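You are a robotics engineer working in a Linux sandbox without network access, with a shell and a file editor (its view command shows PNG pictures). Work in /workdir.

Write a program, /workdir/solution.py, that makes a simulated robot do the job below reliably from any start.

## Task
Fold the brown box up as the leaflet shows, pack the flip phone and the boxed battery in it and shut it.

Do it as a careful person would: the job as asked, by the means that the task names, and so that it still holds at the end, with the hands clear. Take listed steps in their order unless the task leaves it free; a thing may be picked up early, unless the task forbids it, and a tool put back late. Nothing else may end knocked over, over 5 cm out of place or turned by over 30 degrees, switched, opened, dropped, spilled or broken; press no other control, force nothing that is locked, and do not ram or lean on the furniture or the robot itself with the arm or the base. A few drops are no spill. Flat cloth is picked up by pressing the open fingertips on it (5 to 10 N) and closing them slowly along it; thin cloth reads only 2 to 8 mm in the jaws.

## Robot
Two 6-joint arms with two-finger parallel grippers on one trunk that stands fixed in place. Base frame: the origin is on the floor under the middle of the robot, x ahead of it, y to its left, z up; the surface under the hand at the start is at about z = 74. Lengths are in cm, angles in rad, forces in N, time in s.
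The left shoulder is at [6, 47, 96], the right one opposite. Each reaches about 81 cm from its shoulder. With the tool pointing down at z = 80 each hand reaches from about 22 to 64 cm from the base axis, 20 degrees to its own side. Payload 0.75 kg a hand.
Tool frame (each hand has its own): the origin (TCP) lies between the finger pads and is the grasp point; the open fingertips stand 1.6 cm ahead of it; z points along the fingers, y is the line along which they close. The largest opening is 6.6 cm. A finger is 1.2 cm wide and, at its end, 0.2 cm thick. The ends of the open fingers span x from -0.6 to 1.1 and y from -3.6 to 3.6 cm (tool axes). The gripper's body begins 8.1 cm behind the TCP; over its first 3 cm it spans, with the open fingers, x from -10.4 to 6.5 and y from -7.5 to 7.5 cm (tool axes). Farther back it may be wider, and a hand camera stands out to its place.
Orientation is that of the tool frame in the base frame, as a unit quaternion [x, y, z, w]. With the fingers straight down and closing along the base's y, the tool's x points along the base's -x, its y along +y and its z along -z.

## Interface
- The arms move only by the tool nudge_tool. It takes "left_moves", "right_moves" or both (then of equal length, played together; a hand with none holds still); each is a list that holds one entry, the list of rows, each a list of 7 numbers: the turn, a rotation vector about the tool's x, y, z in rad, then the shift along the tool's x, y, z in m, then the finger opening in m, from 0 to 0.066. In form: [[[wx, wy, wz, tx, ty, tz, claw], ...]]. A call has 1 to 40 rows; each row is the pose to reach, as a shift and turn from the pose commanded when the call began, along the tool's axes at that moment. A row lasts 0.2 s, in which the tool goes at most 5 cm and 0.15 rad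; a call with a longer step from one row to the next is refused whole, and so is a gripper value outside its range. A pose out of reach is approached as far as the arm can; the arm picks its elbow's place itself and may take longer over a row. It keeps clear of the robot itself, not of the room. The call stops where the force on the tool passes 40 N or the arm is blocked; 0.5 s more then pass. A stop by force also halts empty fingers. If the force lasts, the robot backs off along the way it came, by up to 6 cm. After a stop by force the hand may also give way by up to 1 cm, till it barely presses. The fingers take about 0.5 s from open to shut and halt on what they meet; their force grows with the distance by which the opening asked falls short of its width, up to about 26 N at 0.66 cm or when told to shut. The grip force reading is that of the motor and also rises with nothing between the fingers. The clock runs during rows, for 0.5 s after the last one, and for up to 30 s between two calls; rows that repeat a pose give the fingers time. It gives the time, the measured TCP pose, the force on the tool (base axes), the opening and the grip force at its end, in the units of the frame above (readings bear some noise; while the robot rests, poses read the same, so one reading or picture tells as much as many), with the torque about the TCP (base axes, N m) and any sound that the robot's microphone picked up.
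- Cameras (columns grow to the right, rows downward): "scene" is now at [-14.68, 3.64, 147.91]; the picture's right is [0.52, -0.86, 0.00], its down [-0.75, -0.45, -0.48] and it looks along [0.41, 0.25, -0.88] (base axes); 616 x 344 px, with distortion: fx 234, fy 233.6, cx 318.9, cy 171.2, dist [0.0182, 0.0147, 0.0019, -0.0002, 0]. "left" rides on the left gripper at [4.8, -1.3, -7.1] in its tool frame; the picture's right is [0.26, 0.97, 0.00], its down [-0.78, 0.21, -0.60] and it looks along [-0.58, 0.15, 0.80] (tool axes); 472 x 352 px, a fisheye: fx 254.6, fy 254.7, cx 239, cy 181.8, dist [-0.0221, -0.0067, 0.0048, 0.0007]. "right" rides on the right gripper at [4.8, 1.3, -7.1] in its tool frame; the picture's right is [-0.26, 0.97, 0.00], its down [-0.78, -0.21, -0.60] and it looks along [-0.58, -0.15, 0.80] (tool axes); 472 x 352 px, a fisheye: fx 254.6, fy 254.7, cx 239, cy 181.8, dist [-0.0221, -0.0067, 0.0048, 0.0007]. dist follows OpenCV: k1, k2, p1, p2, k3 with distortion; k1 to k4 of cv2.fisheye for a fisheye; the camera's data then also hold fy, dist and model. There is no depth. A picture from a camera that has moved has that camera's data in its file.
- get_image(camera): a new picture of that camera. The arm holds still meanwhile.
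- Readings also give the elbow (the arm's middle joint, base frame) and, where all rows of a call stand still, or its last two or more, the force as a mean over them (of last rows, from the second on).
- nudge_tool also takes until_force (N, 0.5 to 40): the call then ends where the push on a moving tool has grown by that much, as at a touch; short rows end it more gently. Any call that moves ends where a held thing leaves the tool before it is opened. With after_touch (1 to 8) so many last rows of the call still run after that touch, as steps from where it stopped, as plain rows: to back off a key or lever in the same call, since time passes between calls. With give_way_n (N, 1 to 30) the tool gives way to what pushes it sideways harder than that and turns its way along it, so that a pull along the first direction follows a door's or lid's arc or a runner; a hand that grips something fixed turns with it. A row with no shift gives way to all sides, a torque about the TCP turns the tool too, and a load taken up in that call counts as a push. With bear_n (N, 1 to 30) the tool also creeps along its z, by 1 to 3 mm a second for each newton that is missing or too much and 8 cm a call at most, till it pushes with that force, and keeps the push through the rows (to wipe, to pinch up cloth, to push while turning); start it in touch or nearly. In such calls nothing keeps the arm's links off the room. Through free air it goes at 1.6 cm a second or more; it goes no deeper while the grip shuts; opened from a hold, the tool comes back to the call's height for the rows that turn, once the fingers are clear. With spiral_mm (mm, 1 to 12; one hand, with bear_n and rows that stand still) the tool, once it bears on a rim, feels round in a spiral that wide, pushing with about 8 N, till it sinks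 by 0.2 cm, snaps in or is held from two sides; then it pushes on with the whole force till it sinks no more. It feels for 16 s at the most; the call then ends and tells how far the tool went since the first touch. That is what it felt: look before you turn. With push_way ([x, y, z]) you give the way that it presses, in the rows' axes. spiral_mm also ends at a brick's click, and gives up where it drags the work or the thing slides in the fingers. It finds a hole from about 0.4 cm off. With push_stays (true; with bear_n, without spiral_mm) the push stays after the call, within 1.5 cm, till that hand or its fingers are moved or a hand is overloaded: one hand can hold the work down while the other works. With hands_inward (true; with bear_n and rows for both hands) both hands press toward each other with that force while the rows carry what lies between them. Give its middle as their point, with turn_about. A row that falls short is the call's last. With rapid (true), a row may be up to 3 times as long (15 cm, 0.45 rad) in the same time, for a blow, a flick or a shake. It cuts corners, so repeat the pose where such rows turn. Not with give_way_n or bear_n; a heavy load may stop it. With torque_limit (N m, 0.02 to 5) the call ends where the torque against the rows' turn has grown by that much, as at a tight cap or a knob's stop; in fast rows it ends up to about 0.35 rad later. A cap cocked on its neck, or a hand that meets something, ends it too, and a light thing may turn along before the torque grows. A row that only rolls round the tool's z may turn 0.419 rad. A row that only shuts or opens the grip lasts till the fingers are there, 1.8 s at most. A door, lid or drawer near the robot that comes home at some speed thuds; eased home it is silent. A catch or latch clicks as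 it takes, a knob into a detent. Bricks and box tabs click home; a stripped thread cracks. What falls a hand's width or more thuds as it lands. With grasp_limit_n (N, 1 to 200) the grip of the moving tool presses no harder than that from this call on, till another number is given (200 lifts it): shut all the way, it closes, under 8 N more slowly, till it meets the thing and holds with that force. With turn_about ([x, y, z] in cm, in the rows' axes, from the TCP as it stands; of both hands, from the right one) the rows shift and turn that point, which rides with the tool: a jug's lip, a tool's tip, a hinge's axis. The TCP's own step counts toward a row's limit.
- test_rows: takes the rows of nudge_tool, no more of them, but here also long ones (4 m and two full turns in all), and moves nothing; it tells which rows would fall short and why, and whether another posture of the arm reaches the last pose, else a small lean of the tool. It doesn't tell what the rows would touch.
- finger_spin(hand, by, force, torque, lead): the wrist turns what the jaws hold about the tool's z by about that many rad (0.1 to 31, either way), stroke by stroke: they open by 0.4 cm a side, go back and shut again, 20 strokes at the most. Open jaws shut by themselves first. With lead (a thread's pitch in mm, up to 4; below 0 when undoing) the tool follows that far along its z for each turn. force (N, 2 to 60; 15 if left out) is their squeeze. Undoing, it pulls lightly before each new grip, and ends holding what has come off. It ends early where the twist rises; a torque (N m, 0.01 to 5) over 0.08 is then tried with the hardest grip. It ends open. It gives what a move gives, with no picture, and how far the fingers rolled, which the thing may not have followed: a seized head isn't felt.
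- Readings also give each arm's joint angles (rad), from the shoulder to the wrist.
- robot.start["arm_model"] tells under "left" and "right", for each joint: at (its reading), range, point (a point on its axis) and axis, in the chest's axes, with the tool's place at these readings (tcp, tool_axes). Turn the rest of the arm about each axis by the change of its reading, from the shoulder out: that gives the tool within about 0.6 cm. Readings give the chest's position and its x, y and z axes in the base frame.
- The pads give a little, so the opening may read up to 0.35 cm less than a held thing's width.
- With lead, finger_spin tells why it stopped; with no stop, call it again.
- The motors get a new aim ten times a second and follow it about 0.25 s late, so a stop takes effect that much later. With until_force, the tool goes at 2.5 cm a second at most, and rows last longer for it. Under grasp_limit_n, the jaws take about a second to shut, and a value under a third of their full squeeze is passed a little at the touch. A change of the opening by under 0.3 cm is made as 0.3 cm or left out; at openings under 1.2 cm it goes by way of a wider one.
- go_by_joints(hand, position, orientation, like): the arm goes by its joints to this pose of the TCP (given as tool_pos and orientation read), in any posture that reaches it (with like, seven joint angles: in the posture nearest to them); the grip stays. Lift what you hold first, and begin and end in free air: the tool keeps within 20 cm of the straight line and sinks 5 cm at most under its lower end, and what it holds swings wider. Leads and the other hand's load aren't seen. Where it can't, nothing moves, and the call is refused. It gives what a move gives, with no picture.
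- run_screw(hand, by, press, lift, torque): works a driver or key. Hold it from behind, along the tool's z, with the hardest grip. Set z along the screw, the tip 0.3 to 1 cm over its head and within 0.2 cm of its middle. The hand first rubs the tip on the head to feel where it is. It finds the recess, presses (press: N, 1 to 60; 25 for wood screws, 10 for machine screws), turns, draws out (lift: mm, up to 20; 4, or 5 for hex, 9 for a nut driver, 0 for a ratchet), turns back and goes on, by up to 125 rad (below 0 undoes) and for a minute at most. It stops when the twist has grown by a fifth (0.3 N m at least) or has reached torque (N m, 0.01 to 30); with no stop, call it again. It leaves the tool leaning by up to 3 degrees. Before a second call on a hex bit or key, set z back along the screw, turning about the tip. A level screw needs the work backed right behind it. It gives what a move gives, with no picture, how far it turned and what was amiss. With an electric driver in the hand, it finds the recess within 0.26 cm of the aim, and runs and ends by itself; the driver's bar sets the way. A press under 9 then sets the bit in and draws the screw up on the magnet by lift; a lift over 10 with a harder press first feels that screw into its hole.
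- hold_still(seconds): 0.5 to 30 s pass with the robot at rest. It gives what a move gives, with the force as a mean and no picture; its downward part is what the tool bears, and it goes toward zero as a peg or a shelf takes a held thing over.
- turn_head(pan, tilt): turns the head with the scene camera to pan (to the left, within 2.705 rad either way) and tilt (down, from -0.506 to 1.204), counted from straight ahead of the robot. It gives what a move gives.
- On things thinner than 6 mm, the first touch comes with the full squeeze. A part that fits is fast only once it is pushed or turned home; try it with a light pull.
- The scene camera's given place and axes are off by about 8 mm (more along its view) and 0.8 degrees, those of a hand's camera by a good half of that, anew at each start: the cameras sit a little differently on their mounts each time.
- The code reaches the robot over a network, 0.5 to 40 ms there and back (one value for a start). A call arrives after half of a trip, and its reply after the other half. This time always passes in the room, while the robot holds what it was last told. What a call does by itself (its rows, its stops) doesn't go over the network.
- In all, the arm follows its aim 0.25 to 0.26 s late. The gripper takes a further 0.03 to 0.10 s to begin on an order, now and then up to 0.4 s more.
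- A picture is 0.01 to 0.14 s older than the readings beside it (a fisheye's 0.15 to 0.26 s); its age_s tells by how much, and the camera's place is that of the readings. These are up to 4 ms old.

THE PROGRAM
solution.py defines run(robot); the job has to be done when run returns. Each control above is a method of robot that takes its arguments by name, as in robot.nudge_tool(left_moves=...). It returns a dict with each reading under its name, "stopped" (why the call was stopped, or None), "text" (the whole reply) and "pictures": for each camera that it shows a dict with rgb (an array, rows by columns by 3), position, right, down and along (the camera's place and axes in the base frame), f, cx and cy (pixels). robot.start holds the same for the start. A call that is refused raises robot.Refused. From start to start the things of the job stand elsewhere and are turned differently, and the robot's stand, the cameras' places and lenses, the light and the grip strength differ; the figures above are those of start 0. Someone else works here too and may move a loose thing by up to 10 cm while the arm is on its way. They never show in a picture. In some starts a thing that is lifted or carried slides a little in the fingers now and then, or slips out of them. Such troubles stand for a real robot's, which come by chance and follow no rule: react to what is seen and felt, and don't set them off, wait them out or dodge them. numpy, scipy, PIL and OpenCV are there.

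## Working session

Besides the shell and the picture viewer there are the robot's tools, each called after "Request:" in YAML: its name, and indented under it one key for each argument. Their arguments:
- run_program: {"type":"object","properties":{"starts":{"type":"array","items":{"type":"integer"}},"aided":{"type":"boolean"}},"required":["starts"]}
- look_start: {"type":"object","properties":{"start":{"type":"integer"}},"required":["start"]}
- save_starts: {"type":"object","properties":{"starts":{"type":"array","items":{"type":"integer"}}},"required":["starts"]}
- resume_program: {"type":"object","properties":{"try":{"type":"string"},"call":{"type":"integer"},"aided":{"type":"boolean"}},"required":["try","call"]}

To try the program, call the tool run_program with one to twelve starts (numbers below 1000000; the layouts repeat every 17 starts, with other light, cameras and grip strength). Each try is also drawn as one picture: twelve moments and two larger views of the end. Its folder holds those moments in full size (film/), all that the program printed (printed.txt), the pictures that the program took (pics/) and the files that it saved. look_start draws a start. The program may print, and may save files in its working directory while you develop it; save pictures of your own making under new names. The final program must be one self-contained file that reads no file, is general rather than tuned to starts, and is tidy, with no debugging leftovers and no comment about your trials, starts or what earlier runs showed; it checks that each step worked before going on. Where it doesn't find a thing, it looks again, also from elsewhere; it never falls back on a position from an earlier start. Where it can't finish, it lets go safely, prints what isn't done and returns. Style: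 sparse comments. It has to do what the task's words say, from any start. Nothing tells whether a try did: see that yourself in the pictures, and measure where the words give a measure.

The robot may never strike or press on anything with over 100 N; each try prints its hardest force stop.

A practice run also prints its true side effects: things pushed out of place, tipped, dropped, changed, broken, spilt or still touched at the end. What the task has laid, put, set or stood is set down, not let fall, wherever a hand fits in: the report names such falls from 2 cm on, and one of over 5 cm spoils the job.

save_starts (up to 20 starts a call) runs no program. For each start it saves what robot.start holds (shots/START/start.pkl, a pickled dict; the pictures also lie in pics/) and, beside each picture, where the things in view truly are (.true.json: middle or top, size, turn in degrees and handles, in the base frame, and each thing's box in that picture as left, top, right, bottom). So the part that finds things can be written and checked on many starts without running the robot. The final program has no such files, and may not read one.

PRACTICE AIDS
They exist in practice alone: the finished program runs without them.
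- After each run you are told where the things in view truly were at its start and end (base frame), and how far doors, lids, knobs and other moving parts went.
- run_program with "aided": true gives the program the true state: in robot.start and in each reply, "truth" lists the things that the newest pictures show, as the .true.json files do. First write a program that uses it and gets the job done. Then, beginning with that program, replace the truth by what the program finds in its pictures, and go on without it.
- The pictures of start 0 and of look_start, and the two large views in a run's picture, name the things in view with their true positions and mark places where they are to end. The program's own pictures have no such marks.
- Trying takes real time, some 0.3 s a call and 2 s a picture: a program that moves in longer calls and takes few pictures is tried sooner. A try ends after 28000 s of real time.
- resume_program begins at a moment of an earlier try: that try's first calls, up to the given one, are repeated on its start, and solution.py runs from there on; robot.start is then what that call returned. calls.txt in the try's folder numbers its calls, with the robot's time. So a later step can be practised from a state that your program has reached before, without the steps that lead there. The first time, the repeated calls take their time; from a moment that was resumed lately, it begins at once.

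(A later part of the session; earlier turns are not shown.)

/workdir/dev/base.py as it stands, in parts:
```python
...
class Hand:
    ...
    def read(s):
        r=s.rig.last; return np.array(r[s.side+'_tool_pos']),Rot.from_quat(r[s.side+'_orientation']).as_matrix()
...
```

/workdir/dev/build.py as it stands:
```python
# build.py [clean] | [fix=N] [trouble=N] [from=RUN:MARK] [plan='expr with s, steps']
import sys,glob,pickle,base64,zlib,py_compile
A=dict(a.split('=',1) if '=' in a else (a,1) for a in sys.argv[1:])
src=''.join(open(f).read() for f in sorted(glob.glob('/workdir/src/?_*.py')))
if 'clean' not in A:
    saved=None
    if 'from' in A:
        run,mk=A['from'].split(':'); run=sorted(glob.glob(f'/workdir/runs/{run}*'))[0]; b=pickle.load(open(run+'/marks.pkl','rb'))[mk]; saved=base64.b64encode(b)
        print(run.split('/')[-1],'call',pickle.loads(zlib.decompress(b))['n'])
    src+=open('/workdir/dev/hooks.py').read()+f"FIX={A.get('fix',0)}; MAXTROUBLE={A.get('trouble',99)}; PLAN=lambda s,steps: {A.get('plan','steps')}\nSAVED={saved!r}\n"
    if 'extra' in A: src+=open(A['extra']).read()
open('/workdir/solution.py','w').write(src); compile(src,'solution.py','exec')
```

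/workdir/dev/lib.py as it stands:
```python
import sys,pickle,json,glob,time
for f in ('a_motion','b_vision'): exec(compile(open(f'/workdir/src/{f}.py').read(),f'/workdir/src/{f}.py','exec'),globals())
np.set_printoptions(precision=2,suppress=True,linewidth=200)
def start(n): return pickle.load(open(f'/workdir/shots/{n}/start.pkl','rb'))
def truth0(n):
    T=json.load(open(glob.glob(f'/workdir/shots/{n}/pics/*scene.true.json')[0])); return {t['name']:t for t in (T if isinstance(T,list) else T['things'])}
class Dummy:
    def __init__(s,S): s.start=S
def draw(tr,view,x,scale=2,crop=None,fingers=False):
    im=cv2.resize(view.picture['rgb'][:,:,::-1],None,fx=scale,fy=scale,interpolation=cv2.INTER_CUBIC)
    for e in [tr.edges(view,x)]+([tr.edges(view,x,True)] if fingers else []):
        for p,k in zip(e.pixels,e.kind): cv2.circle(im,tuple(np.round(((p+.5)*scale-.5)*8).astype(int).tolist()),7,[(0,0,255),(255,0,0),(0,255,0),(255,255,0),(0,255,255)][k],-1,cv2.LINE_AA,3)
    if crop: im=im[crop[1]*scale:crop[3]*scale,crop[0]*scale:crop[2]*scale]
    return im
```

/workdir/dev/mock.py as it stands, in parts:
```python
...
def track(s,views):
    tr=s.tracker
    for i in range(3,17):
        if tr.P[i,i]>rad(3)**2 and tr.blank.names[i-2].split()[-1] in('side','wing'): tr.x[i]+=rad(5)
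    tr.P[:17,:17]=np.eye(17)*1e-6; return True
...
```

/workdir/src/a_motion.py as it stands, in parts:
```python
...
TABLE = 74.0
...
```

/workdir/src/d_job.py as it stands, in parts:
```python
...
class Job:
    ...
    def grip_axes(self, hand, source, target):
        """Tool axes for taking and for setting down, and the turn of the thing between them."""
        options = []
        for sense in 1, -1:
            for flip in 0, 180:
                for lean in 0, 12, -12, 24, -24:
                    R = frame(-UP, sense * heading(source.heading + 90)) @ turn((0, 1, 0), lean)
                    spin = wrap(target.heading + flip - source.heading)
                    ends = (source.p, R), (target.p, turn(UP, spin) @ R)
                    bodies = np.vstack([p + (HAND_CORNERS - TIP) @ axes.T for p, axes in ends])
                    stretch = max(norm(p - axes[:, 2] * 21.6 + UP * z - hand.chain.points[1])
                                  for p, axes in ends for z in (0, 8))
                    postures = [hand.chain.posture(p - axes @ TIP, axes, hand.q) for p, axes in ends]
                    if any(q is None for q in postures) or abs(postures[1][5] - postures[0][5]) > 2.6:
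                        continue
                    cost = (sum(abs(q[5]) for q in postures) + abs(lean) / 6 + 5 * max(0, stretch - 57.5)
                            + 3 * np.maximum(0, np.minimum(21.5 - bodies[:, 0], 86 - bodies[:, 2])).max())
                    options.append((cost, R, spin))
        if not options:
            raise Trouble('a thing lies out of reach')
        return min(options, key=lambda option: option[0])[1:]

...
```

```bash
cd /workdir && sed -i "s/in('side','wing'): tr.x/in('side','wing','lid'): tr.x/" dev/mock.py && (python3 dev/mock.py 0 1 3 4 5 6 7 8 > /tmp/m1.txt 2>&1 & python3 dev/mock.py 9 10 11 12 13 14 15 16 > /tmp/m2.txt 2>&1; wait); cat /tmp/m1.txt /tmp/m2.txt | grep -v "fold_lid_flaps.*bend\|seat_hem:431\|swing_lid\|lift_lid\|fold_ear:329\|bend:257\|bend:262" | cut -c1-200
```

```text
start 0 [ 35.6  15.4 -18. ] (array([43.4, 42.3]), -143.0) (array([43.8, -9.8]), 120.0)
  end calls 313 t 681 pics 159 cpu 13
start 1 [ 37.2  15.3 -13. ] (array([48.8, 40.7]), 165.0) (array([ 45.6, -14.4]), 37.0)
  call 266 ['left'] {'leaflet': 1.5} pack_things:613/pack:591/take:529
  call 267 ['left'] {'leaflet': 0.7} pack_things:613/pack:591/take:531
  call 268 ['left'] {'leaflet': 0.7} pack_things:613/pack:591/take:532
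  call 269 ['left'] {'leaflet': 0.9} pack_things:613/pack:592/carry:548
  end calls 313 t 681 pics 159 cpu 13
start 3 [ 36.3  21.3 -18. ] (array([39.7, 38.2]), -33.0) (array([38.4, -2.6]), 97.0)
  call 0 ['right'] {'reach': 1.1} survey:144/park:139
  end calls 313 t 682 pics 159 cpu 13
start 4 [ 37.   12.4 -12. ] (array([55. , 41.3]), -96.0) (array([ 54.9, -14.8]), 252.0)
  call 0 ['right'] {'reach': 1.6} survey:144/park:139
  call 254 ['left'] {'leaflet': 0.9} pack_things:613/pack:591/take:521/travel:134
  call 255 ['left'] {'leaflet': -0.5} pack_things:613/pack:591/take:529
  call 256 ['left'] {'leaflet': -1.4} pack_things:613/pack:591/take:531
  call 257 ['left'] {'leaflet': -1.4} pack_things:613/pack:591/take:532
  call 258 ['left'] {'leaflet': -1.1} pack_things:613/pack:592/carry:548
  end calls 302 t 665 pics 156 cpu 12
start 5 [ 38.   19.9 -10. ] (array([53.2, 40.4]), 172.0) (array([46.7, -6.5]), 39.0)
  call 265 ['left'] {'leaflet': -1.5} pack_things:613/pack:591/take:521/travel:134
  call 266 ['left'] {'leaflet': -2.9} pack_things:613/pack:591/take:529
  call 267 ['left'] {'leaflet': -3.8} pack_things:613/pack:591/take:531
  call 268 ['left'] {'leaflet': -3.8} pack_things:613/pack:591/take:532
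  call 269 ['left'] {'leaflet': -3.5} pack_things:613/pack:592/carry:548
  end calls 313 t 684 pics 159 cpu 13
start 6 [37.3 15.5  3. ] (array([42.1, 42.7]), -9.0) (array([35.1, -5.7]), 72.0)
  call 0 ['right'] {'reach': 0.5} survey:144/park:139
  end calls 313 t 681 pics 159 cpu 13
start 7 [31.3 20.6 27. ] (array([31.4, 53.1]), 47.0) (array([ 30.8, -14.8]), 251.0)
  call 265 ['left'] {'wall': -3.6} pack_things:613/pack:591/take:521/travel:134
  call 266 ['left'] {'wall': -3.6} pack_things:613/pack:591/take:529
  call 267 ['left'] {'wall': -3.6} pack_things:613/pack:591/take:531
  call 268 ['left'] {'wall': -3.6} pack_things:613/pack:591/take:532
  call 269 ['left'] {'wall': -3.6} pack_things:613/pack:592/carry:548
  end calls 314 t 686 pics 159 cpu 13
start 8 [34.4 15.3 33. ] (array([45.1, 47.9]), -76.0) (array([45.2, -8.8]), 10.0)
  end calls 313 t 687 pics 159 cpu 13
start 9 [ 37.4  13.7 -13. ] (array([49.8, 35.9]), -149.0) (array([ 41.2, -11.1]), 267.0)
  call 0 ['right'] {'reach': 0.2} survey:144/park:139
  call 28 ['left'] {'leaflet': 1.3} clear_table:574/set_aside:563/take:529
  call 29 ['left'] {'leaflet': 0.4} clear_table:574/set_aside:563/take:531
  call 30 ['left'] {'leaflet': 0.4} clear_table:574/set_aside:563/take:532
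  call 31 ['left'] {'leaflet': 0.7} clear_table:574/set_aside:564/carry:548
  end calls 324 t 698 pics 162 cpu 14
start 10 [ 41.8  18.7 -14. ] (array([53.5, 40. ]), 122.0) (array([ 49.8, -14. ]), 236.0)
  call 266 ['left'] {'leaflet': 0.8} pack_things:613/pack:591/take:529
  call 267 ['left'] {'leaflet': -0.1} pack_things:613/pack:591/take:531
  call 268 ['left'] {'leaflet': -0.1} pack_things:613/pack:591/take:532
  call 269 ['left'] {'leaflet': 0.2} pack_things:613/pack:592/carry:548
  end calls 313 t 682 pics 159 cpu 13
start 11 [32.4 19.1  3. ] (array([45.8, 41. ]), -152.0) (array([39.5, -3.8]), 78.0)
  end calls 313 t 681 pics 159 cpu 13
start 12 [ 35.8  17.  -12. ] (array([50.1, 40.5]), 49.0) (array([ 50.8, -13. ]), 194.0)
  call 0 ['right'] {'reach': 2.0} survey:144/park:139
  end calls 314 t 689 pics 159 cpu 13
start 13 [35.3 12.7 11. ] (array([44.7, 41.4]), -177.0) (array([42.2, -5.8]), 211.0)
  end calls 313 t 683 pics 159 cpu 13
start 14 [37.2  8.6  8. ] (array([30.8, 37.3]), -78.0) (array([ 53.7, -10.7]), 147.0)
  call 16 ['right'] {'reach': 1.6} clear_table:572/set_aside:563/take:521/travel:134
  call 17 ['right'] {'reach': 1.8} clear_table:572/set_aside:563/take:529
  call 18 ['right'] {'reach': 1.9} clear_table:572/set_aside:563/take:531
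  call 19 ['right'] {'reach': 2.0} clear_table:572/set_aside:563/take:532
  call 20 ['right'] {'reach': 1.9} clear_table:572/set_aside:564/carry:548
  end calls 324 t 707 pics 162 cpu 15
start 15 [35.6 18.3  5. ] (array([42.5, 40. ]), -86.0) (array([ 30.3, -14. ]), 42.0)
  end calls 313 t 681 pics 159 cpu 12
start 16 [35.9 12.7 36. ] (array([35.9, 46.1]), 133.0) (array([29.8, -9.7]), 46.0)
  call 0 ['right'] {'reach': 1.2} survey:144/park:139
  end calls 313 t 683 pics 159 cpu 13
```

```bash
cd /workdir && python3 - <<'EOF'
exec(open('dev/lib.py').read())
for n in range(17):
    T=truth0(n)
    print(n,[(k,np.round(t.get('centre',t.get('top',[0]))).tolist(),np.round(t.get('size',[0])).tolist(),t.get('yaw')) for k,t in T.items() if not k.startswith('brown box')and k not in('flip phone','boxed battery')])
ims=[cv2.resize(start(n)['pictures']['scene']['rgb'][:,:,::-1],None,fx=1.4,fy=1.4,interpolation=cv2.INTER_CUBIC) for n in (4,5,7,10)]
cv2.imwrite('/tmp/a.png',np.vstack([np.hstack(ims[:2]),np.hstack(ims[2:])]))
EOF
```

```text
0 []
1 []
2 []
3 []
4 []
5 []
6 []
7 []
8 []
9 []
10 [('yellow large plug', [47.0, -47.0, 74.0], [2.0, 1.0, 3.0], -90.0), ('yellow charging lead', [34.0, -44.0, 74.0], [0], None), ('yellow small plug', [47.0, -40.0, 74.0], [1.0, 1.0, 3.0], -90.0), ('red large plug', [47.0, -34.0, 74.0], [2.0, 1.0, 3.0], -90.0), ('red charging lead', [34.0, -31.0, 74.0], [0], None), ('red small plug', [47.0, -28.0, 74.0], [1.0, 1.0, 3.0], -90.0)]
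11 [('red charging lead', [29.0, -26.0, 74.0], [0], None)]
12 []
13 [('yellow large plug', [42.0, -42.0, 74.0], [2.0, 1.0, 3.0], -90.0), ('yellow charging lead', [29.0, -39.0, 74.0], [0], None), ('yellow small plug', [42.0, -36.0, 74.0], [1.0, 1.0, 3.0], -90.0), ('red large plug', [42.0, -29.0, 74.0], [2.0, 1.0, 3.0], -90.0)]
14 [('yellow large plug', [42.0, -47.0, 74.0], [2.0, 1.0, 3.0], -90.0), ('yellow charging lead', [29.0, -44.0, 74.0], [0], None), ('yellow small plug', [42.0, -40.0, 74.0], [1.0, 1.0, 3.0], -90.0), ('red large plug', [42.0, -34.0, 74.0], [2.0, 1.0, 3.0], -90.0), ('red charging lead', [29.0, -31.0, 74.0], [0], None), ('charging chart', [76.0, -56.0, 85.0], [40.0, 16.0, 21.0], -90.0), ('red small plug', [42.0, -28.0, 74.0], [1.0, 1.0, 3.0], -90.0)]
15 []
16 []
```

View /tmp/a.png

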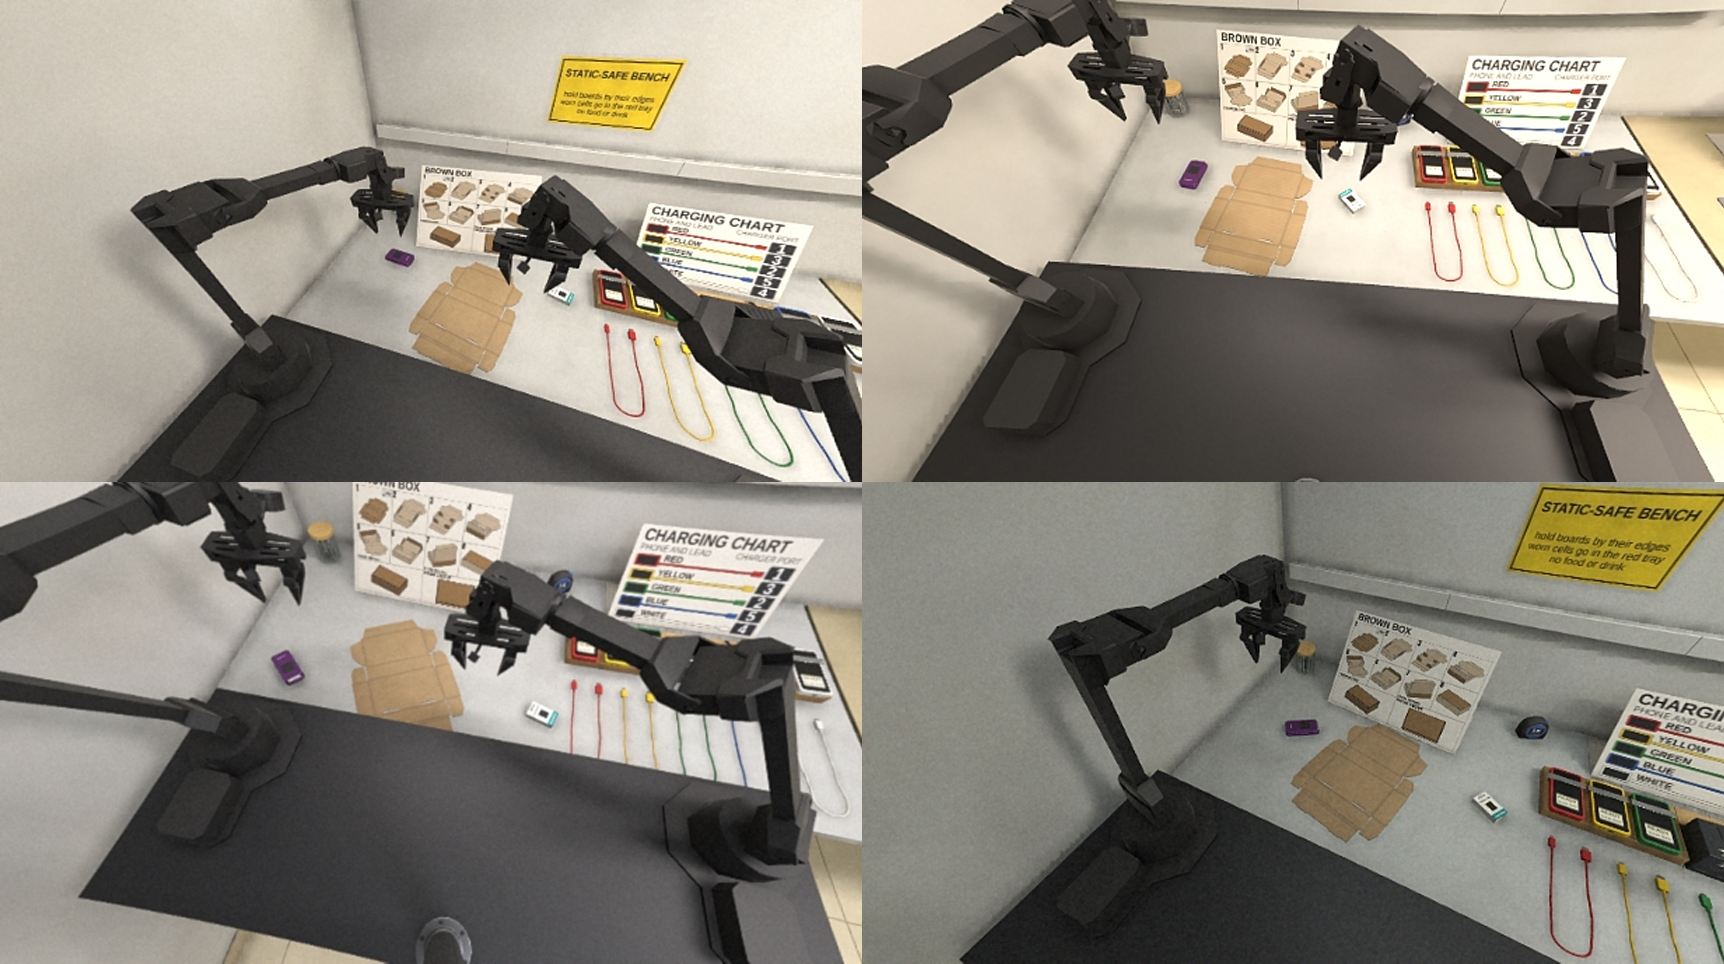

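```bash
cd /workdir && python3 - <<'EOF'
exec(open('dev/lib.py').read())
def ground(n,px,z=74):
    c=start(n)['pictures']['scene']; K=np.array([[c['f'],0,c['cx']],[0,c['fy'],c['cy']],[0,0,1]]); a=cv2.undistortPoints(np.array([[px]],float),K,np.array(c['dist']))[0,0]
    d=a[0]*np.array(c['right'])+a[1]*np.array(c['down'])+np.array(c['along']); e=np.array(c['position']); return (e+d*(z-e[2])/d[2]).round(1)
for n,ps in ((4,[(298,175),(236,200)]),(5,[(257,102),(157,185)]),(7,[(254,79),(156,147)]),(10,[(333,154),(425,195),(230,198)])): print(n,[ground(n,p) for p in ps],truth0(n)['flip phone']['centre'])
EOF
```

```text
4 [array([61.9, 37.2, 74. ]), array([37.5, 58.6, 74. ])] [55.0, 41.3, 74.9]
5 [array([68.1, 36.1, 74. ]), array([22.7, 61.5, 74. ])] [53.2, 40.4, 74.9]
7 [array([64.7, 46.5, 74. ]), array([22.9, 70.2, 74. ])] [31.4, 53.1, 74.9]
10 [array([73.2, 40.5, 74. ]), array([66.5, -3.1, 74. ]), array([29.7, 65.3, 74. ])] [53.5, 40.0, 74.9]
```

```bash
cd /workdir && python3 - <<'EOF'
p='src/d_job.py'; s=open(p).read()
s=s.replace("""                    cost = (sum(abs(q[5]) for q in postures) + abs(lean) / 6 + 5 * max(0, stretch - 57.5)
                            + 3 * np.maximum(0, np.minimum(21.5 - bodies[:, 0], 86 - bodies[:, 2])).max())
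""","""                    x, y, z = bodies.T
                    cramped = max(0, *np.minimum(21.5 - x, 86 - z), *(x - 0.35 * (z - TABLE) - 57) / 2, *(y - 58) / 2)
                    cost = sum(abs(q[5]) for q in postures) + abs(lean) / 6 + 5 * max(0, stretch - 57.5) + 3 * cramped
""")
open(p,'w').write(s)
EOF
python3 dev/mock.py 5 7 | grep -v "fold_lid_flaps.*bend\|seat_hem\|swing_lid\|lift_lid\|fold_ear:329\|bend:257\|bend:262" | cut -c1-200; python3 dev/build.py fix=8 trouble=1
```

```text
start 5 [ 38.   19.9 -10. ] (array([53.2, 40.4]), 172.0) (array([46.7, -6.5]), 39.0)
  call 266 ['left'] {'q5': 2.9} pack_things:614/pack:592/take:530
  call 267 ['left'] {'q5': 2.3} pack_things:614/pack:592/take:532
  call 268 ['left'] {'q5': 2.3} pack_things:614/pack:592/take:533
  call 269 ['left'] {'q5': 2.5} pack_things:614/pack:593/carry:549
  end calls 313 t 684 pics 159 cpu 12
start 7 [31.3 20.6 27. ] (array([31.4, 53.1]), 47.0) (array([ 30.8, -14.8]), 251.0)
  call 265 ['left'] {'wall': -0.1} pack_things:614/pack:592/take:522/travel:134
  call 266 ['left'] {'wall': -0.1} pack_things:614/pack:592/take:530
  call 267 ['left'] {'wall': -0.1} pack_things:614/pack:592/take:532
  call 268 ['left'] {'wall': -0.1} pack_things:614/pack:592/take:533
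  call 269 ['left'] {'wall': -0.1} pack_things:614/pack:593/carry:549
  end calls 314 t 690 pics 159 cpu 13
```

Request:
run_program:
  starts: [2,9]
  aided: true

```text
start 2: the program ran to its end; ended at 367 s after 253 calls; force stops 0; side effects: none; picture: runs/040_start2/film.png
truly, at the start (base frame, cm): brown box middle [34.9, 9.5, 74.1], turned -78.0 degrees; flip phone middle [29.2, 36.7, 74.9], turned -63.0 degrees; brown box inside top [35.1, 9.5, 74.3], turned -78.0 degrees; boxed battery middle [47.9, -9.3, 74.8], turned 177.0 degrees; brown box right side middle [37.3, -1.6, 74.1], turned to 0.0 degrees (shut 90.0, open 0.0); brown box right front ear middle [29.5, -3.3, 74.1], turned to -0.0 degrees (shut 90.0, open 0.0); brown box right back ear middle [44.9, 0.1, 74.1], turned to 0.0 degrees (shut 90.0, open 0.0); brown box front wall middle [27.2, 7.8, 74.1], turned to -0.0 degrees (shut 90.0, open 0.0); brown box wall top middle [24.8, 7.3, 74.1], turned to -0.0 degrees (shut 90.0, open 0.0); brown box left lid wing middle [47.7, 22.8, 74.1], turned to 0.0 degrees (shut 90.0, open 0.0); brown box inner wall middle [22.4, 6.7, 74.1], turned to -0.0 degrees (shut 90.0, open 0.0); brown box left back ear middle [40.1, 22.2, 74.1], turned to 0.0 degrees (shut 90.0, open 0.0); brown box back wall middle [42.5, 11.1, 74.1], turned to -0.0 degrees (shut 90.0, open 0.0); brown box right lid wing middle [52.1, 2.7, 74.1], turned to 0.0 degrees (shut 90.0, open 0.0); brown box left side middle [32.5, 20.5, 74.1], turned to 0.0 degrees (shut 90.0, open 0.0); brown box lid middle [49.7, 12.7, 74.1], turned to -0.0 degrees (shut 90.0, open 0.0)
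truly, at the end (base frame, cm): brown box middle [37.3, 2.0, 74.1], turned -75.0 degrees; flip phone middle [20.7, 41.4, 74.9], turned -63.0 degrees; brown box inside top [37.5, 2.1, 74.3], turned -75.0 degrees; boxed battery middle [50.9, -13.9, 74.8], turned -179.0 degrees; brown box left side middle [35.0, 11.2, 76.3], turned to 81.8 degrees (shut 90.0, open 0.0); brown box back wall middle [44.9, 4.0, 74.2], turned to 0.1 degrees (shut 90.0, open 0.0); brown box left back ear middle [42.4, 13.3, 76.2], turned to -5.8 degrees (shut 90.0, open 0.0); brown box lid middle [52.0, 5.8, 74.2], turned to -0.1 degrees (shut 90.0, open 0.0); brown box right side middle [39.7, -7.1, 76.3], turned to 81.6 degrees (shut 90.0, open 0.0); brown box right back ear middle [47.2, -5.2, 76.3], turned to 0.2 degrees (shut 90.0, open 0.0); brown box front wall middle [29.7, 0.1, 74.2], turned to 0.2 degrees (shut 90.0, open 0.0); brown box left front ear middle [27.1, 9.4, 76.2], turned to -5.7 degrees (shut 90.0, open 0.0); brown box left lid wing middle [49.6, 15.8, 74.2], turned to 0.5 degrees (shut 90.0, open 0.0); brown box wall top middle [27.3, -0.6, 74.2], turned to -0.0 degrees (shut 90.0, open 0.0); brown box right front ear middle [31.9, -9.2, 76.3], turned to -0.0 degrees (shut 90.0, open 0.0); brown box inner wall middle [25.0, -1.2, 74.2], turned to -0.1 degrees (shut 90.0, open 0.0)
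truly, parts that move: brown box right side turns from 90 (shut) to 0 (open) degrees: 0 at the start, 0 to 138.7 on the way, 81.6 at the end; brown box right front ear turns from 90 (shut) to 0 (open) degrees: -0 at the start, -9.1 to 0.9 on the way, -0 at the end; brown box right back ear turns from 90 (shut) to 0 (open) degrees: 0 at the start, -9.1 to 0.5 on the way, 0.2 at the end; brown box front wall turns from 90 (shut) to 0 (open) degrees: -0 at the start, -0 to 1.1 on the way, 0.2 at the end; brown box wall top turns from 90 (shut) to 0 (open) degrees: -0 at the start, -0.2 to -0 on the way, -0 at the end; brown box left lid wing turns from 90 (shut) to 0 (open) degrees: 0 at the start, 0 to 0.5 on the way, 0.5 at the end; brown box inner wall turns from 90 (shut) to 0 (open) degrees: -0 at the start, -0.1 to -0 on the way, -0.1 at the end; brown box left back ear turns from 90 (shut) to 0 (open) degrees: 0 at the start, -20.8 to 0.4 on the way, -5.8 at the end

start 9: the program ran to its end; ended at 375 s after 286 calls; force stops 0; side effects: none; picture: runs/040_start9/film.png
truly, at the start (base frame, cm): brown box middle [37.4, 13.7, 74.1], turned -103.0 degrees; flip phone middle [49.8, 35.9, 74.9], turned -149.0 degrees; brown box inside top [37.6, 13.7, 74.3], turned -103.0 degrees; boxed battery middle [41.2, -11.1, 74.8], turned 177.0 degrees; brown box right front ear middle [27.0, 4.5, 74.1], turned to -0.0 degrees (shut 90.0, open 0.0); brown box right side middle [34.8, 2.7, 74.1], turned to 0.0 degrees (shut 90.0, open 0.0); brown box left side middle [40.0, 24.7, 74.1], turned to 0.0 degrees (shut 90.0, open 0.0); brown box left front ear middle [32.1, 26.5, 74.1], turned to -0.0 degrees (shut 90.0, open 0.0); brown box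 right back ear middle [42.4, 0.9, 74.1], turned to 0.0 degrees (shut 90.0, open 0.0); brown box left back ear middle [47.5, 22.9, 74.1], turned to 0.0 degrees (shut 90.0, open 0.0); brown box front wall middle [29.8, 15.5, 74.1], turned to -0.0 degrees (shut 90.0, open 0.0); brown box wall top middle [27.4, 16.1, 74.1], turned to -0.0 degrees (shut 90.0, open 0.0); brown box inner wall middle [25.0, 16.6, 74.1], turned to -0.0 degrees (shut 90.0, open 0.0); brown box back wall middle [45.0, 11.9, 74.1], turned to -0.0 degrees (shut 90.0, open 0.0); brown box right lid wing middle [50.0, 0.2, 74.1], turned to 0.0 degrees (shut 90.0, open 0.0); brown box left lid wing middle [54.7, 20.2, 74.1], turned to 0.0 degrees (shut 90.0, open 0.0)
truly, at the end (base frame, cm): brown box middle [38.7, 2.8, 74.1], turned -70.0 degrees; flip phone middle [40.5, 42.3, 74.9], turned 180.0 degrees; brown box inside top [38.8, 2.8, 74.3], turned -70.0 degrees; boxed battery middle [51.0, -13.6, 74.8], turned -179.0 degrees; brown box left side middle [35.4, 11.6, 76.3], turned to 82.2 degrees (shut 90.0, open 0.0); brown box back wall middle [46.0, 5.5, 74.2], turned to 0.0 degrees (shut 90.0, open 0.0); brown box left back ear middle [42.7, 14.3, 76.3], turned to 0.1 degrees (shut 90.0, open 0.0); brown box front wall middle [31.3, 0.1, 74.2], turned to 0.1 degrees (shut 90.0, open 0.0); brown box right side middle [41.9, -6.0, 76.3], turned to 84.1 degrees (shut 90.0, open 0.0); brown box left front ear middle [27.8, 8.8, 76.3], turned to 0.2 degrees (shut 90.0, open 0.0); brown box right back ear middle [49.3, -3.6, 76.2], turned to -7.9 degrees (shut 90.0, open 0.0); brown box wall top middle [29.0, -0.8, 74.2], turned to -0.1 degrees (shut 90.0, open 0.0); brown box lid middle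 [52.8, 8.0, 74.2], turned to -0.0 degrees (shut 90.0, open 0.0); brown box right front ear middle [34.5, -9.1, 76.2], turned to -8.0 degrees (shut 90.0, open 0.0); brown box inner wall middle [26.7, -1.7, 74.2], turned to -0.0 degrees (shut 90.0, open 0.0); brown box left lid wing middle [49.5, 17.7, 74.2], turned to 0.4 degrees (shut 90.0, open 0.0)
truly, parts that move: brown box right front ear turns from 90 (shut) to 0 (open) degrees: -0 at the start, -20.1 to 0.6 on the way, -8 at the end; brown box right side turns from 90 (shut) to 0 (open) degrees: 0 at the start, 0 to 143.2 on the way, 84.1 at the end; brown box left side turns from 90 (shut) to 0 (open) degrees: 0 at the start, 0 to 141.3 on the way, 82.2 at the end; brown box left front ear turns from 90 (shut) to 0 (open) degrees: -0 at the start, -14.5 to 0.2 on the way, 0.2 at the end; brown box right back ear turns from 90 (shut) to 0 (open) degrees: 0 at the start, -20.1 to 0.5 on the way, -7.9 at the end; brown box left back ear turns from 90 (shut) to 0 (open) degrees: 0 at the start, -14.5 to 0.2 on the way, 0.1 at the end; brown box front wall turns from 90 (shut) to 0 (open) degrees: -0 at the start, -0 to 0.8 on the way, 0.1 at the end; brown box wall top turns from 90 (shut) to 0 (open) degrees: -0 at the start, -0.2 to -0 on the way, -0.1 at the end
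```

```bash
cd /workdir; ls -la --time-style=full-iso runs/040_start2 runs/040_start9 | grep -v "^total" | cut -c24-; grep -E "LOOK|SIGHT|MARK|TROUBLE|!|END|GAVE" runs/040_start2/out.txt | cut -c1-200
```

```text
nt     4096 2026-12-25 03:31:36.160524467 +0000 .
nt     4096 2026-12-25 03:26:29.904511550 +0000 ..
nt     5530 1970-01-01 00:00:00.000000000 +0000 calls.txt
nt     4096 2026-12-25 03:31:36.136524466 +0000 film
nt  1358374 1970-01-01 00:00:00.000000000 +0000 film.png
nt 27503646 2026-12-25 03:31:25.780524030 +0000 looks.pkl
nt   184077 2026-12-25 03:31:25.784476592 +0000 marks.pkl
nt    22415 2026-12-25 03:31:25.736524028 +0000 out.txt
nt    12288 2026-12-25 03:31:25.546944722 +0000 pics
nt        0 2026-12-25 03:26:30.073859493 +0000 printed.txt
nt    82482 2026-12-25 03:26:29.733406640 +0000 solution.py


nt     4096 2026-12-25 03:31:42.148524720 +0000 .
nt     4096 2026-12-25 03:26:29.904511550 +0000 ..
nt     6286 1970-01-01 00:00:00.000000000 +0000 calls.txt
nt     4096 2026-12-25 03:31:42.112524718 +0000 film
nt  1320763 1970-01-01 00:00:00.000000000 +0000 film.png
nt 26131236 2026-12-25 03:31:31.616524276 +0000 looks.pkl
nt   182776 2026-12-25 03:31:31.617894594 +0000 marks.pkl
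nt    25338 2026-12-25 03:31:31.596524275 +0000 out.txt
nt    12288 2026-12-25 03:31:31.410749776 +0000 pics
nt        0 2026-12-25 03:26:30.280511566 +0000 printed.txt
nt    82482 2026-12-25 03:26:29.910316276 +0000 solution.py
MARK survey.0 0 t=0
LOOK0 #4 survey:971/find_box:948 ok [0.91] dpose [-1.6  0.   0.2]
LOOK1 #7 survey:983 ok [0.96 0.88] dpose [-0.9 -0.4  0.1]
LOOK2 #10 survey:983 ok [0.98 0.9 ] dpose [-0.5 -0.3 -0.3]
LOOK3 #13 survey:983 ok [0.97 0.88] dpose [-0.5 -0.3 -0.4]
LOOK4 #16 survey:983 ok [0.99 0.92] dpose [-0.4 -0.4 -0.5]
LOOK5 #19 survey:983 ok [0.98 0.91] dpose [-0.5 -0.3 -0.5]
LOOK6 #22 survey:983 ok [0.98 0.91] dpose [-0.5 -0.3 -0.5]
LOOK7 #26 survey:983 ok [0.98 0.96] dpose [0.1 0.2 0.3]
LOOK8 #29 survey:983 ok [0.99 0.88] dpose [0.1 0.2 0.3]
LOOK9 #32 survey:983 ok [0.99 0.95] dpose [0.1 0.1 0.3]
LOOK10 #35 survey:983 ok [0.99 0.9 ] dpose [0.3 0.2 0.6]
LOOK11 #38 survey:983 ok [0.98 0.9 ] dpose [0.4 0.3 0.8]
LOOK12 #41 survey:983 ok [0.97 0.97] dpose [0.4 0.2 0.8]
MARK clear_table.0 42 t=53
SIGHT0 #43 clear_table:1398/find:1301 boxed battery [48.4 -8.9 74. ] 266 0.62 err [0.55 0.42 0.  ] -1
SIGHT1 #44 _table:1399/set_aside:1390/take:1345/find:1301 boxed battery [48.4 -8.9 74. ] 266 0.64 err [0.55 0.42 0.  ] -1
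SIGHT2 #46 table:1399/set_aside:1390/take:1349/sight:1336 boxed battery [48.4 -8.6 74. ] 266 0.85 err [0.46 0.66 0.  ] -1
SIGHT3 #58 clear_table:1399/set_aside:1393/sight:1336 boxed battery [ 51.2 -13.5  74. ] 270 0.87 err [0.34 0.39 0.  ] -1
SIGHT4 #61 clear_table:1400/find:1301 flip phone [29.5 36.5 74. ] 294 0.70 err [ 0.26 -0.16  0.  ] -3
SIGHT5 #62 _table:1401/set_aside:1390/take:1345/find:1301 flip phone [29.5 36.5 74. ] 294 0.71 err [ 0.26 -0.16  0.  ] -3
SIGHT6 #64 table:1401/set_aside:1390/take:1349/sight:1336 flip phone [27.8 37.4 74. ] 298 0.83 err [ 2.39 -1.38  0.  ] 0
TROUBLE #67 the jaws missed the flip phone ['where:1659', 'clear_table:1401', 'set_aside:1390', 'take:1361']
LOOK13 #72 recover_:1667/recover:1574 ok [0.92] dpose [0.4 0.2 0.7]
MARK clear_table.1 72 t=88
SIGHT7 #73 clear_table:1398/find:1301 boxed battery [ 51.4 -13.5  74. ] 270 0.68 err [0.55 0.35 0.  ] -1
SIGHT8 #74 clear_table:1400/find:1301 flip phone [20.9 41.3 74. ] 304 0.60 err [ 0.17 -0.07  0.  ] 7
MARK fold_sides.0 74 t=88
LOOK14 #77 fold_sides:1110/slide_box:1005/approach:954 ok [0.99 0.88] dpose [0.3 0.3 0.8]
LOOK15 #85 fold_sides:1110/slide_box:1016 ok [0.99 0.83] dpose [0.3 0.2 0.1]
MARK fold_ls.0 85 t=100
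LOOK16 #88 ld_sides:1111/fold:1104/bend:1068/approach:954 ok [0.98 0.86] dpose [0.3 0.2 0.1]
LOOK17 #97 fold_sides:1111/fold:1104/bend:1098 ok [0.91 0.84] dpose [0.3 0.3 0.4] ls=15(+1.4)
LOOK18 #104 fold_sides:1111/fold:1104/bend:1098 ok [0.93 0.84] dpose [0.4 0.3 0.8] ls=30(+2.3)
   ! #109 stopped in row 6 (left hand): the held thing left the tool; the commanded pose is now the measured one
LOOK19 #114 fold_sides:1111/fold:1104/bend:1098 ok [0.96 0.82] dpose [0.3 0.3 0.9] ls=76(-0.1)
LOOK20 #117 ld_sides:1111/fold:1104/bend:1068/approach:954 ok [0.98 0.8 ] dpose [0.3 0.3 0.8]
   ! #124 stopped in row 6 (left hand): the held thing left the tool; the commanded pose is now the measured one
LOOK21 #129 fold_sides:1111/fold:1104/bend:1098 ok [0.97 0.79] dpose [0.4 0.3 0.3] lbe=-6(+5.7) ls=83(-0.3) lfe=-6(+5.8)
LOOK22 #132 fold_sides:1110/slide_box:1005/approach:954 ok [0.99 0.78] dpose [0.4 0.3 0.3] lbe=-6(+5.7) lfe=-6(+5.8)
LOOK23 #138 fold_sides:1110/slide_box:1016 ok [0.99 0.84] dpose [0.3 0.3 0.4] lbe=-6(+5.7) lfe=-6(+5.7)
MARK fold_rs.0 138 t=183
LOOK24 #141 ld_sides:1111/fold:1104/bend:1068/approach:954 ok [0.97 0.8 ] dpose [0.3 0.3 0.3] lbe=-6(+5.7)
LOOK25 #148 fold_sides:1111/fold:1104/bend:1098 ok [0.94 0.83] dpose [0.2 0.2 0.3] rs=0(+0.8) lbe=-6(+5.7)
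LOOK26 #155 fold_sides:1111/fold:1104/bend:1098 ok [0.93 0.82] dpose [ 0.3  0.2 -0. ] rs=2(+0.7) lbe=-6(+5.7)
LOOK27 #162 fold_sides:1111/fold:1104/bend:1098 ok [0.95 0.84] dpose [0.3 0.3 0.4] rs=11(+2.4) lbe=-6(+5.6)
   ! #166 stopped in row 16 (left hand): the held thing left the tool; the commanded pose is now the measured one
LOOK28 #170 fold_sides:1111/fold:1104/bend:1098 ok [0.96 0.88] dpose [0.3 0.3 0.8] rs=20(-0.1) lbe=-6(+5.6)
LOOK29 #179 fold_sides:1111/fold:1104/bend:1098 ok [0.96 0.93] dpose [0.3 0.3 0.8] rs=33(-0.6) lbe=-6(+5.6)
   ! #186 stopped in row 6 (left hand): the held thing left the tool; the commanded pose is now the measured one
LOOK30 #191 fold_sides:1111/fold:1104/bend:1098 ok [0.94 0.93] dpose [0.2 0.3 0.8] rs=70(-0.5) lbe=-6(+5.6)
LOOK31 #194 ld_sides:1111/fold:1104/bend:1068/approach:954 ok [0.96 0.94] dpose [0.2 0.3 0.7] lbe=-6(+5.6) lfe=-6(+5.6)
LOOK32 #203 fold_sides:1111/fold:1104/bend:1098 ok [0.95 0.95] dpose [0.1 0.3 0.7] rs=79(-0.3) lbe=-6(+5.6)
LOOK33 #213 fold_sides:1111/fold:1104/bend:1098 ok [0.95 0.95] dpose [0.1 0.3 0.4] rs=82(+0.1) lbe=-6(+5.5)
MARK fold_ears.0 213 t=314
LOOK34 #216 fold_ears:1185/slide_box:1005/approach:954 ok [0.99 0.98] dpose [0.1 0.3 0.3] lbe=-6(+5.5) lfe=-6(+5.5)
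LOOK35 #222 fold_ears:1185/slide_box:1016 FAILED [0.02 0.06] dpose [ 4.  -2.3 69.7] lbe=-6(+5.5) lfe=-6(+5.5)
LOOK36 #225 fold_ears:1185/slide_box:1005/approach:954 ok [0.98 0.75] dpose [ 0.1  0.2 -0.1] lbe=-6(+5.5) lfe=-6(+5.4)
LOOK37 #233 fold_ears:1185/slide_box:1016 FAILED [0.01 0.16] dpose [ 2.1  3.1 75.1] lbe=-6(+5.5) lfe=-6(+5.4)
LOOK38 #236 fold_ears:1185/slide_box:1005/approach:954 ok [0.98 0.9 ] dpose [0.1 0.2 0.4] lbe=-6(+5.5) lfe=-6(+5.3)
LOOK39 #244 fold_ears:1185/slide_box:1016 FAILED [0.01 0.16] dpose [ 1.8  3.  75.4] lbe=-6(+5.5) lfe=-6(+5.3)
LOOK40 #247 fold_ears:1185/slide_box:1005/approach:954 ok [0.98 0.91] dpose [0.1 0.1 0.5] lbe=-6(+5.5) lfe=-6(+5.2)
LOOK41 #253 fold_ears:1185/slide_box:1016 FAILED [0.01 0.16] dpose [ 1.9  3.  74.8] lbe=-6(+5.5) lfe=-6(+5.2)
TROUBLE #253 the box does not slide to its place ['where:1659', 'fold_ears:1185', 'slide_box:1017']
GAVE UP
END t=367 {'rs': 82, 'rfe': 0, 'rbe': 0, 'fw': 0, 'wt': 0, 'llW': 0, 'iw': 0, 'lbe': -6, 'bw': 0, 'rlW': 1, 'ls': 82, 'l': 0, 'lfe': -6, 'lf': 0}
```

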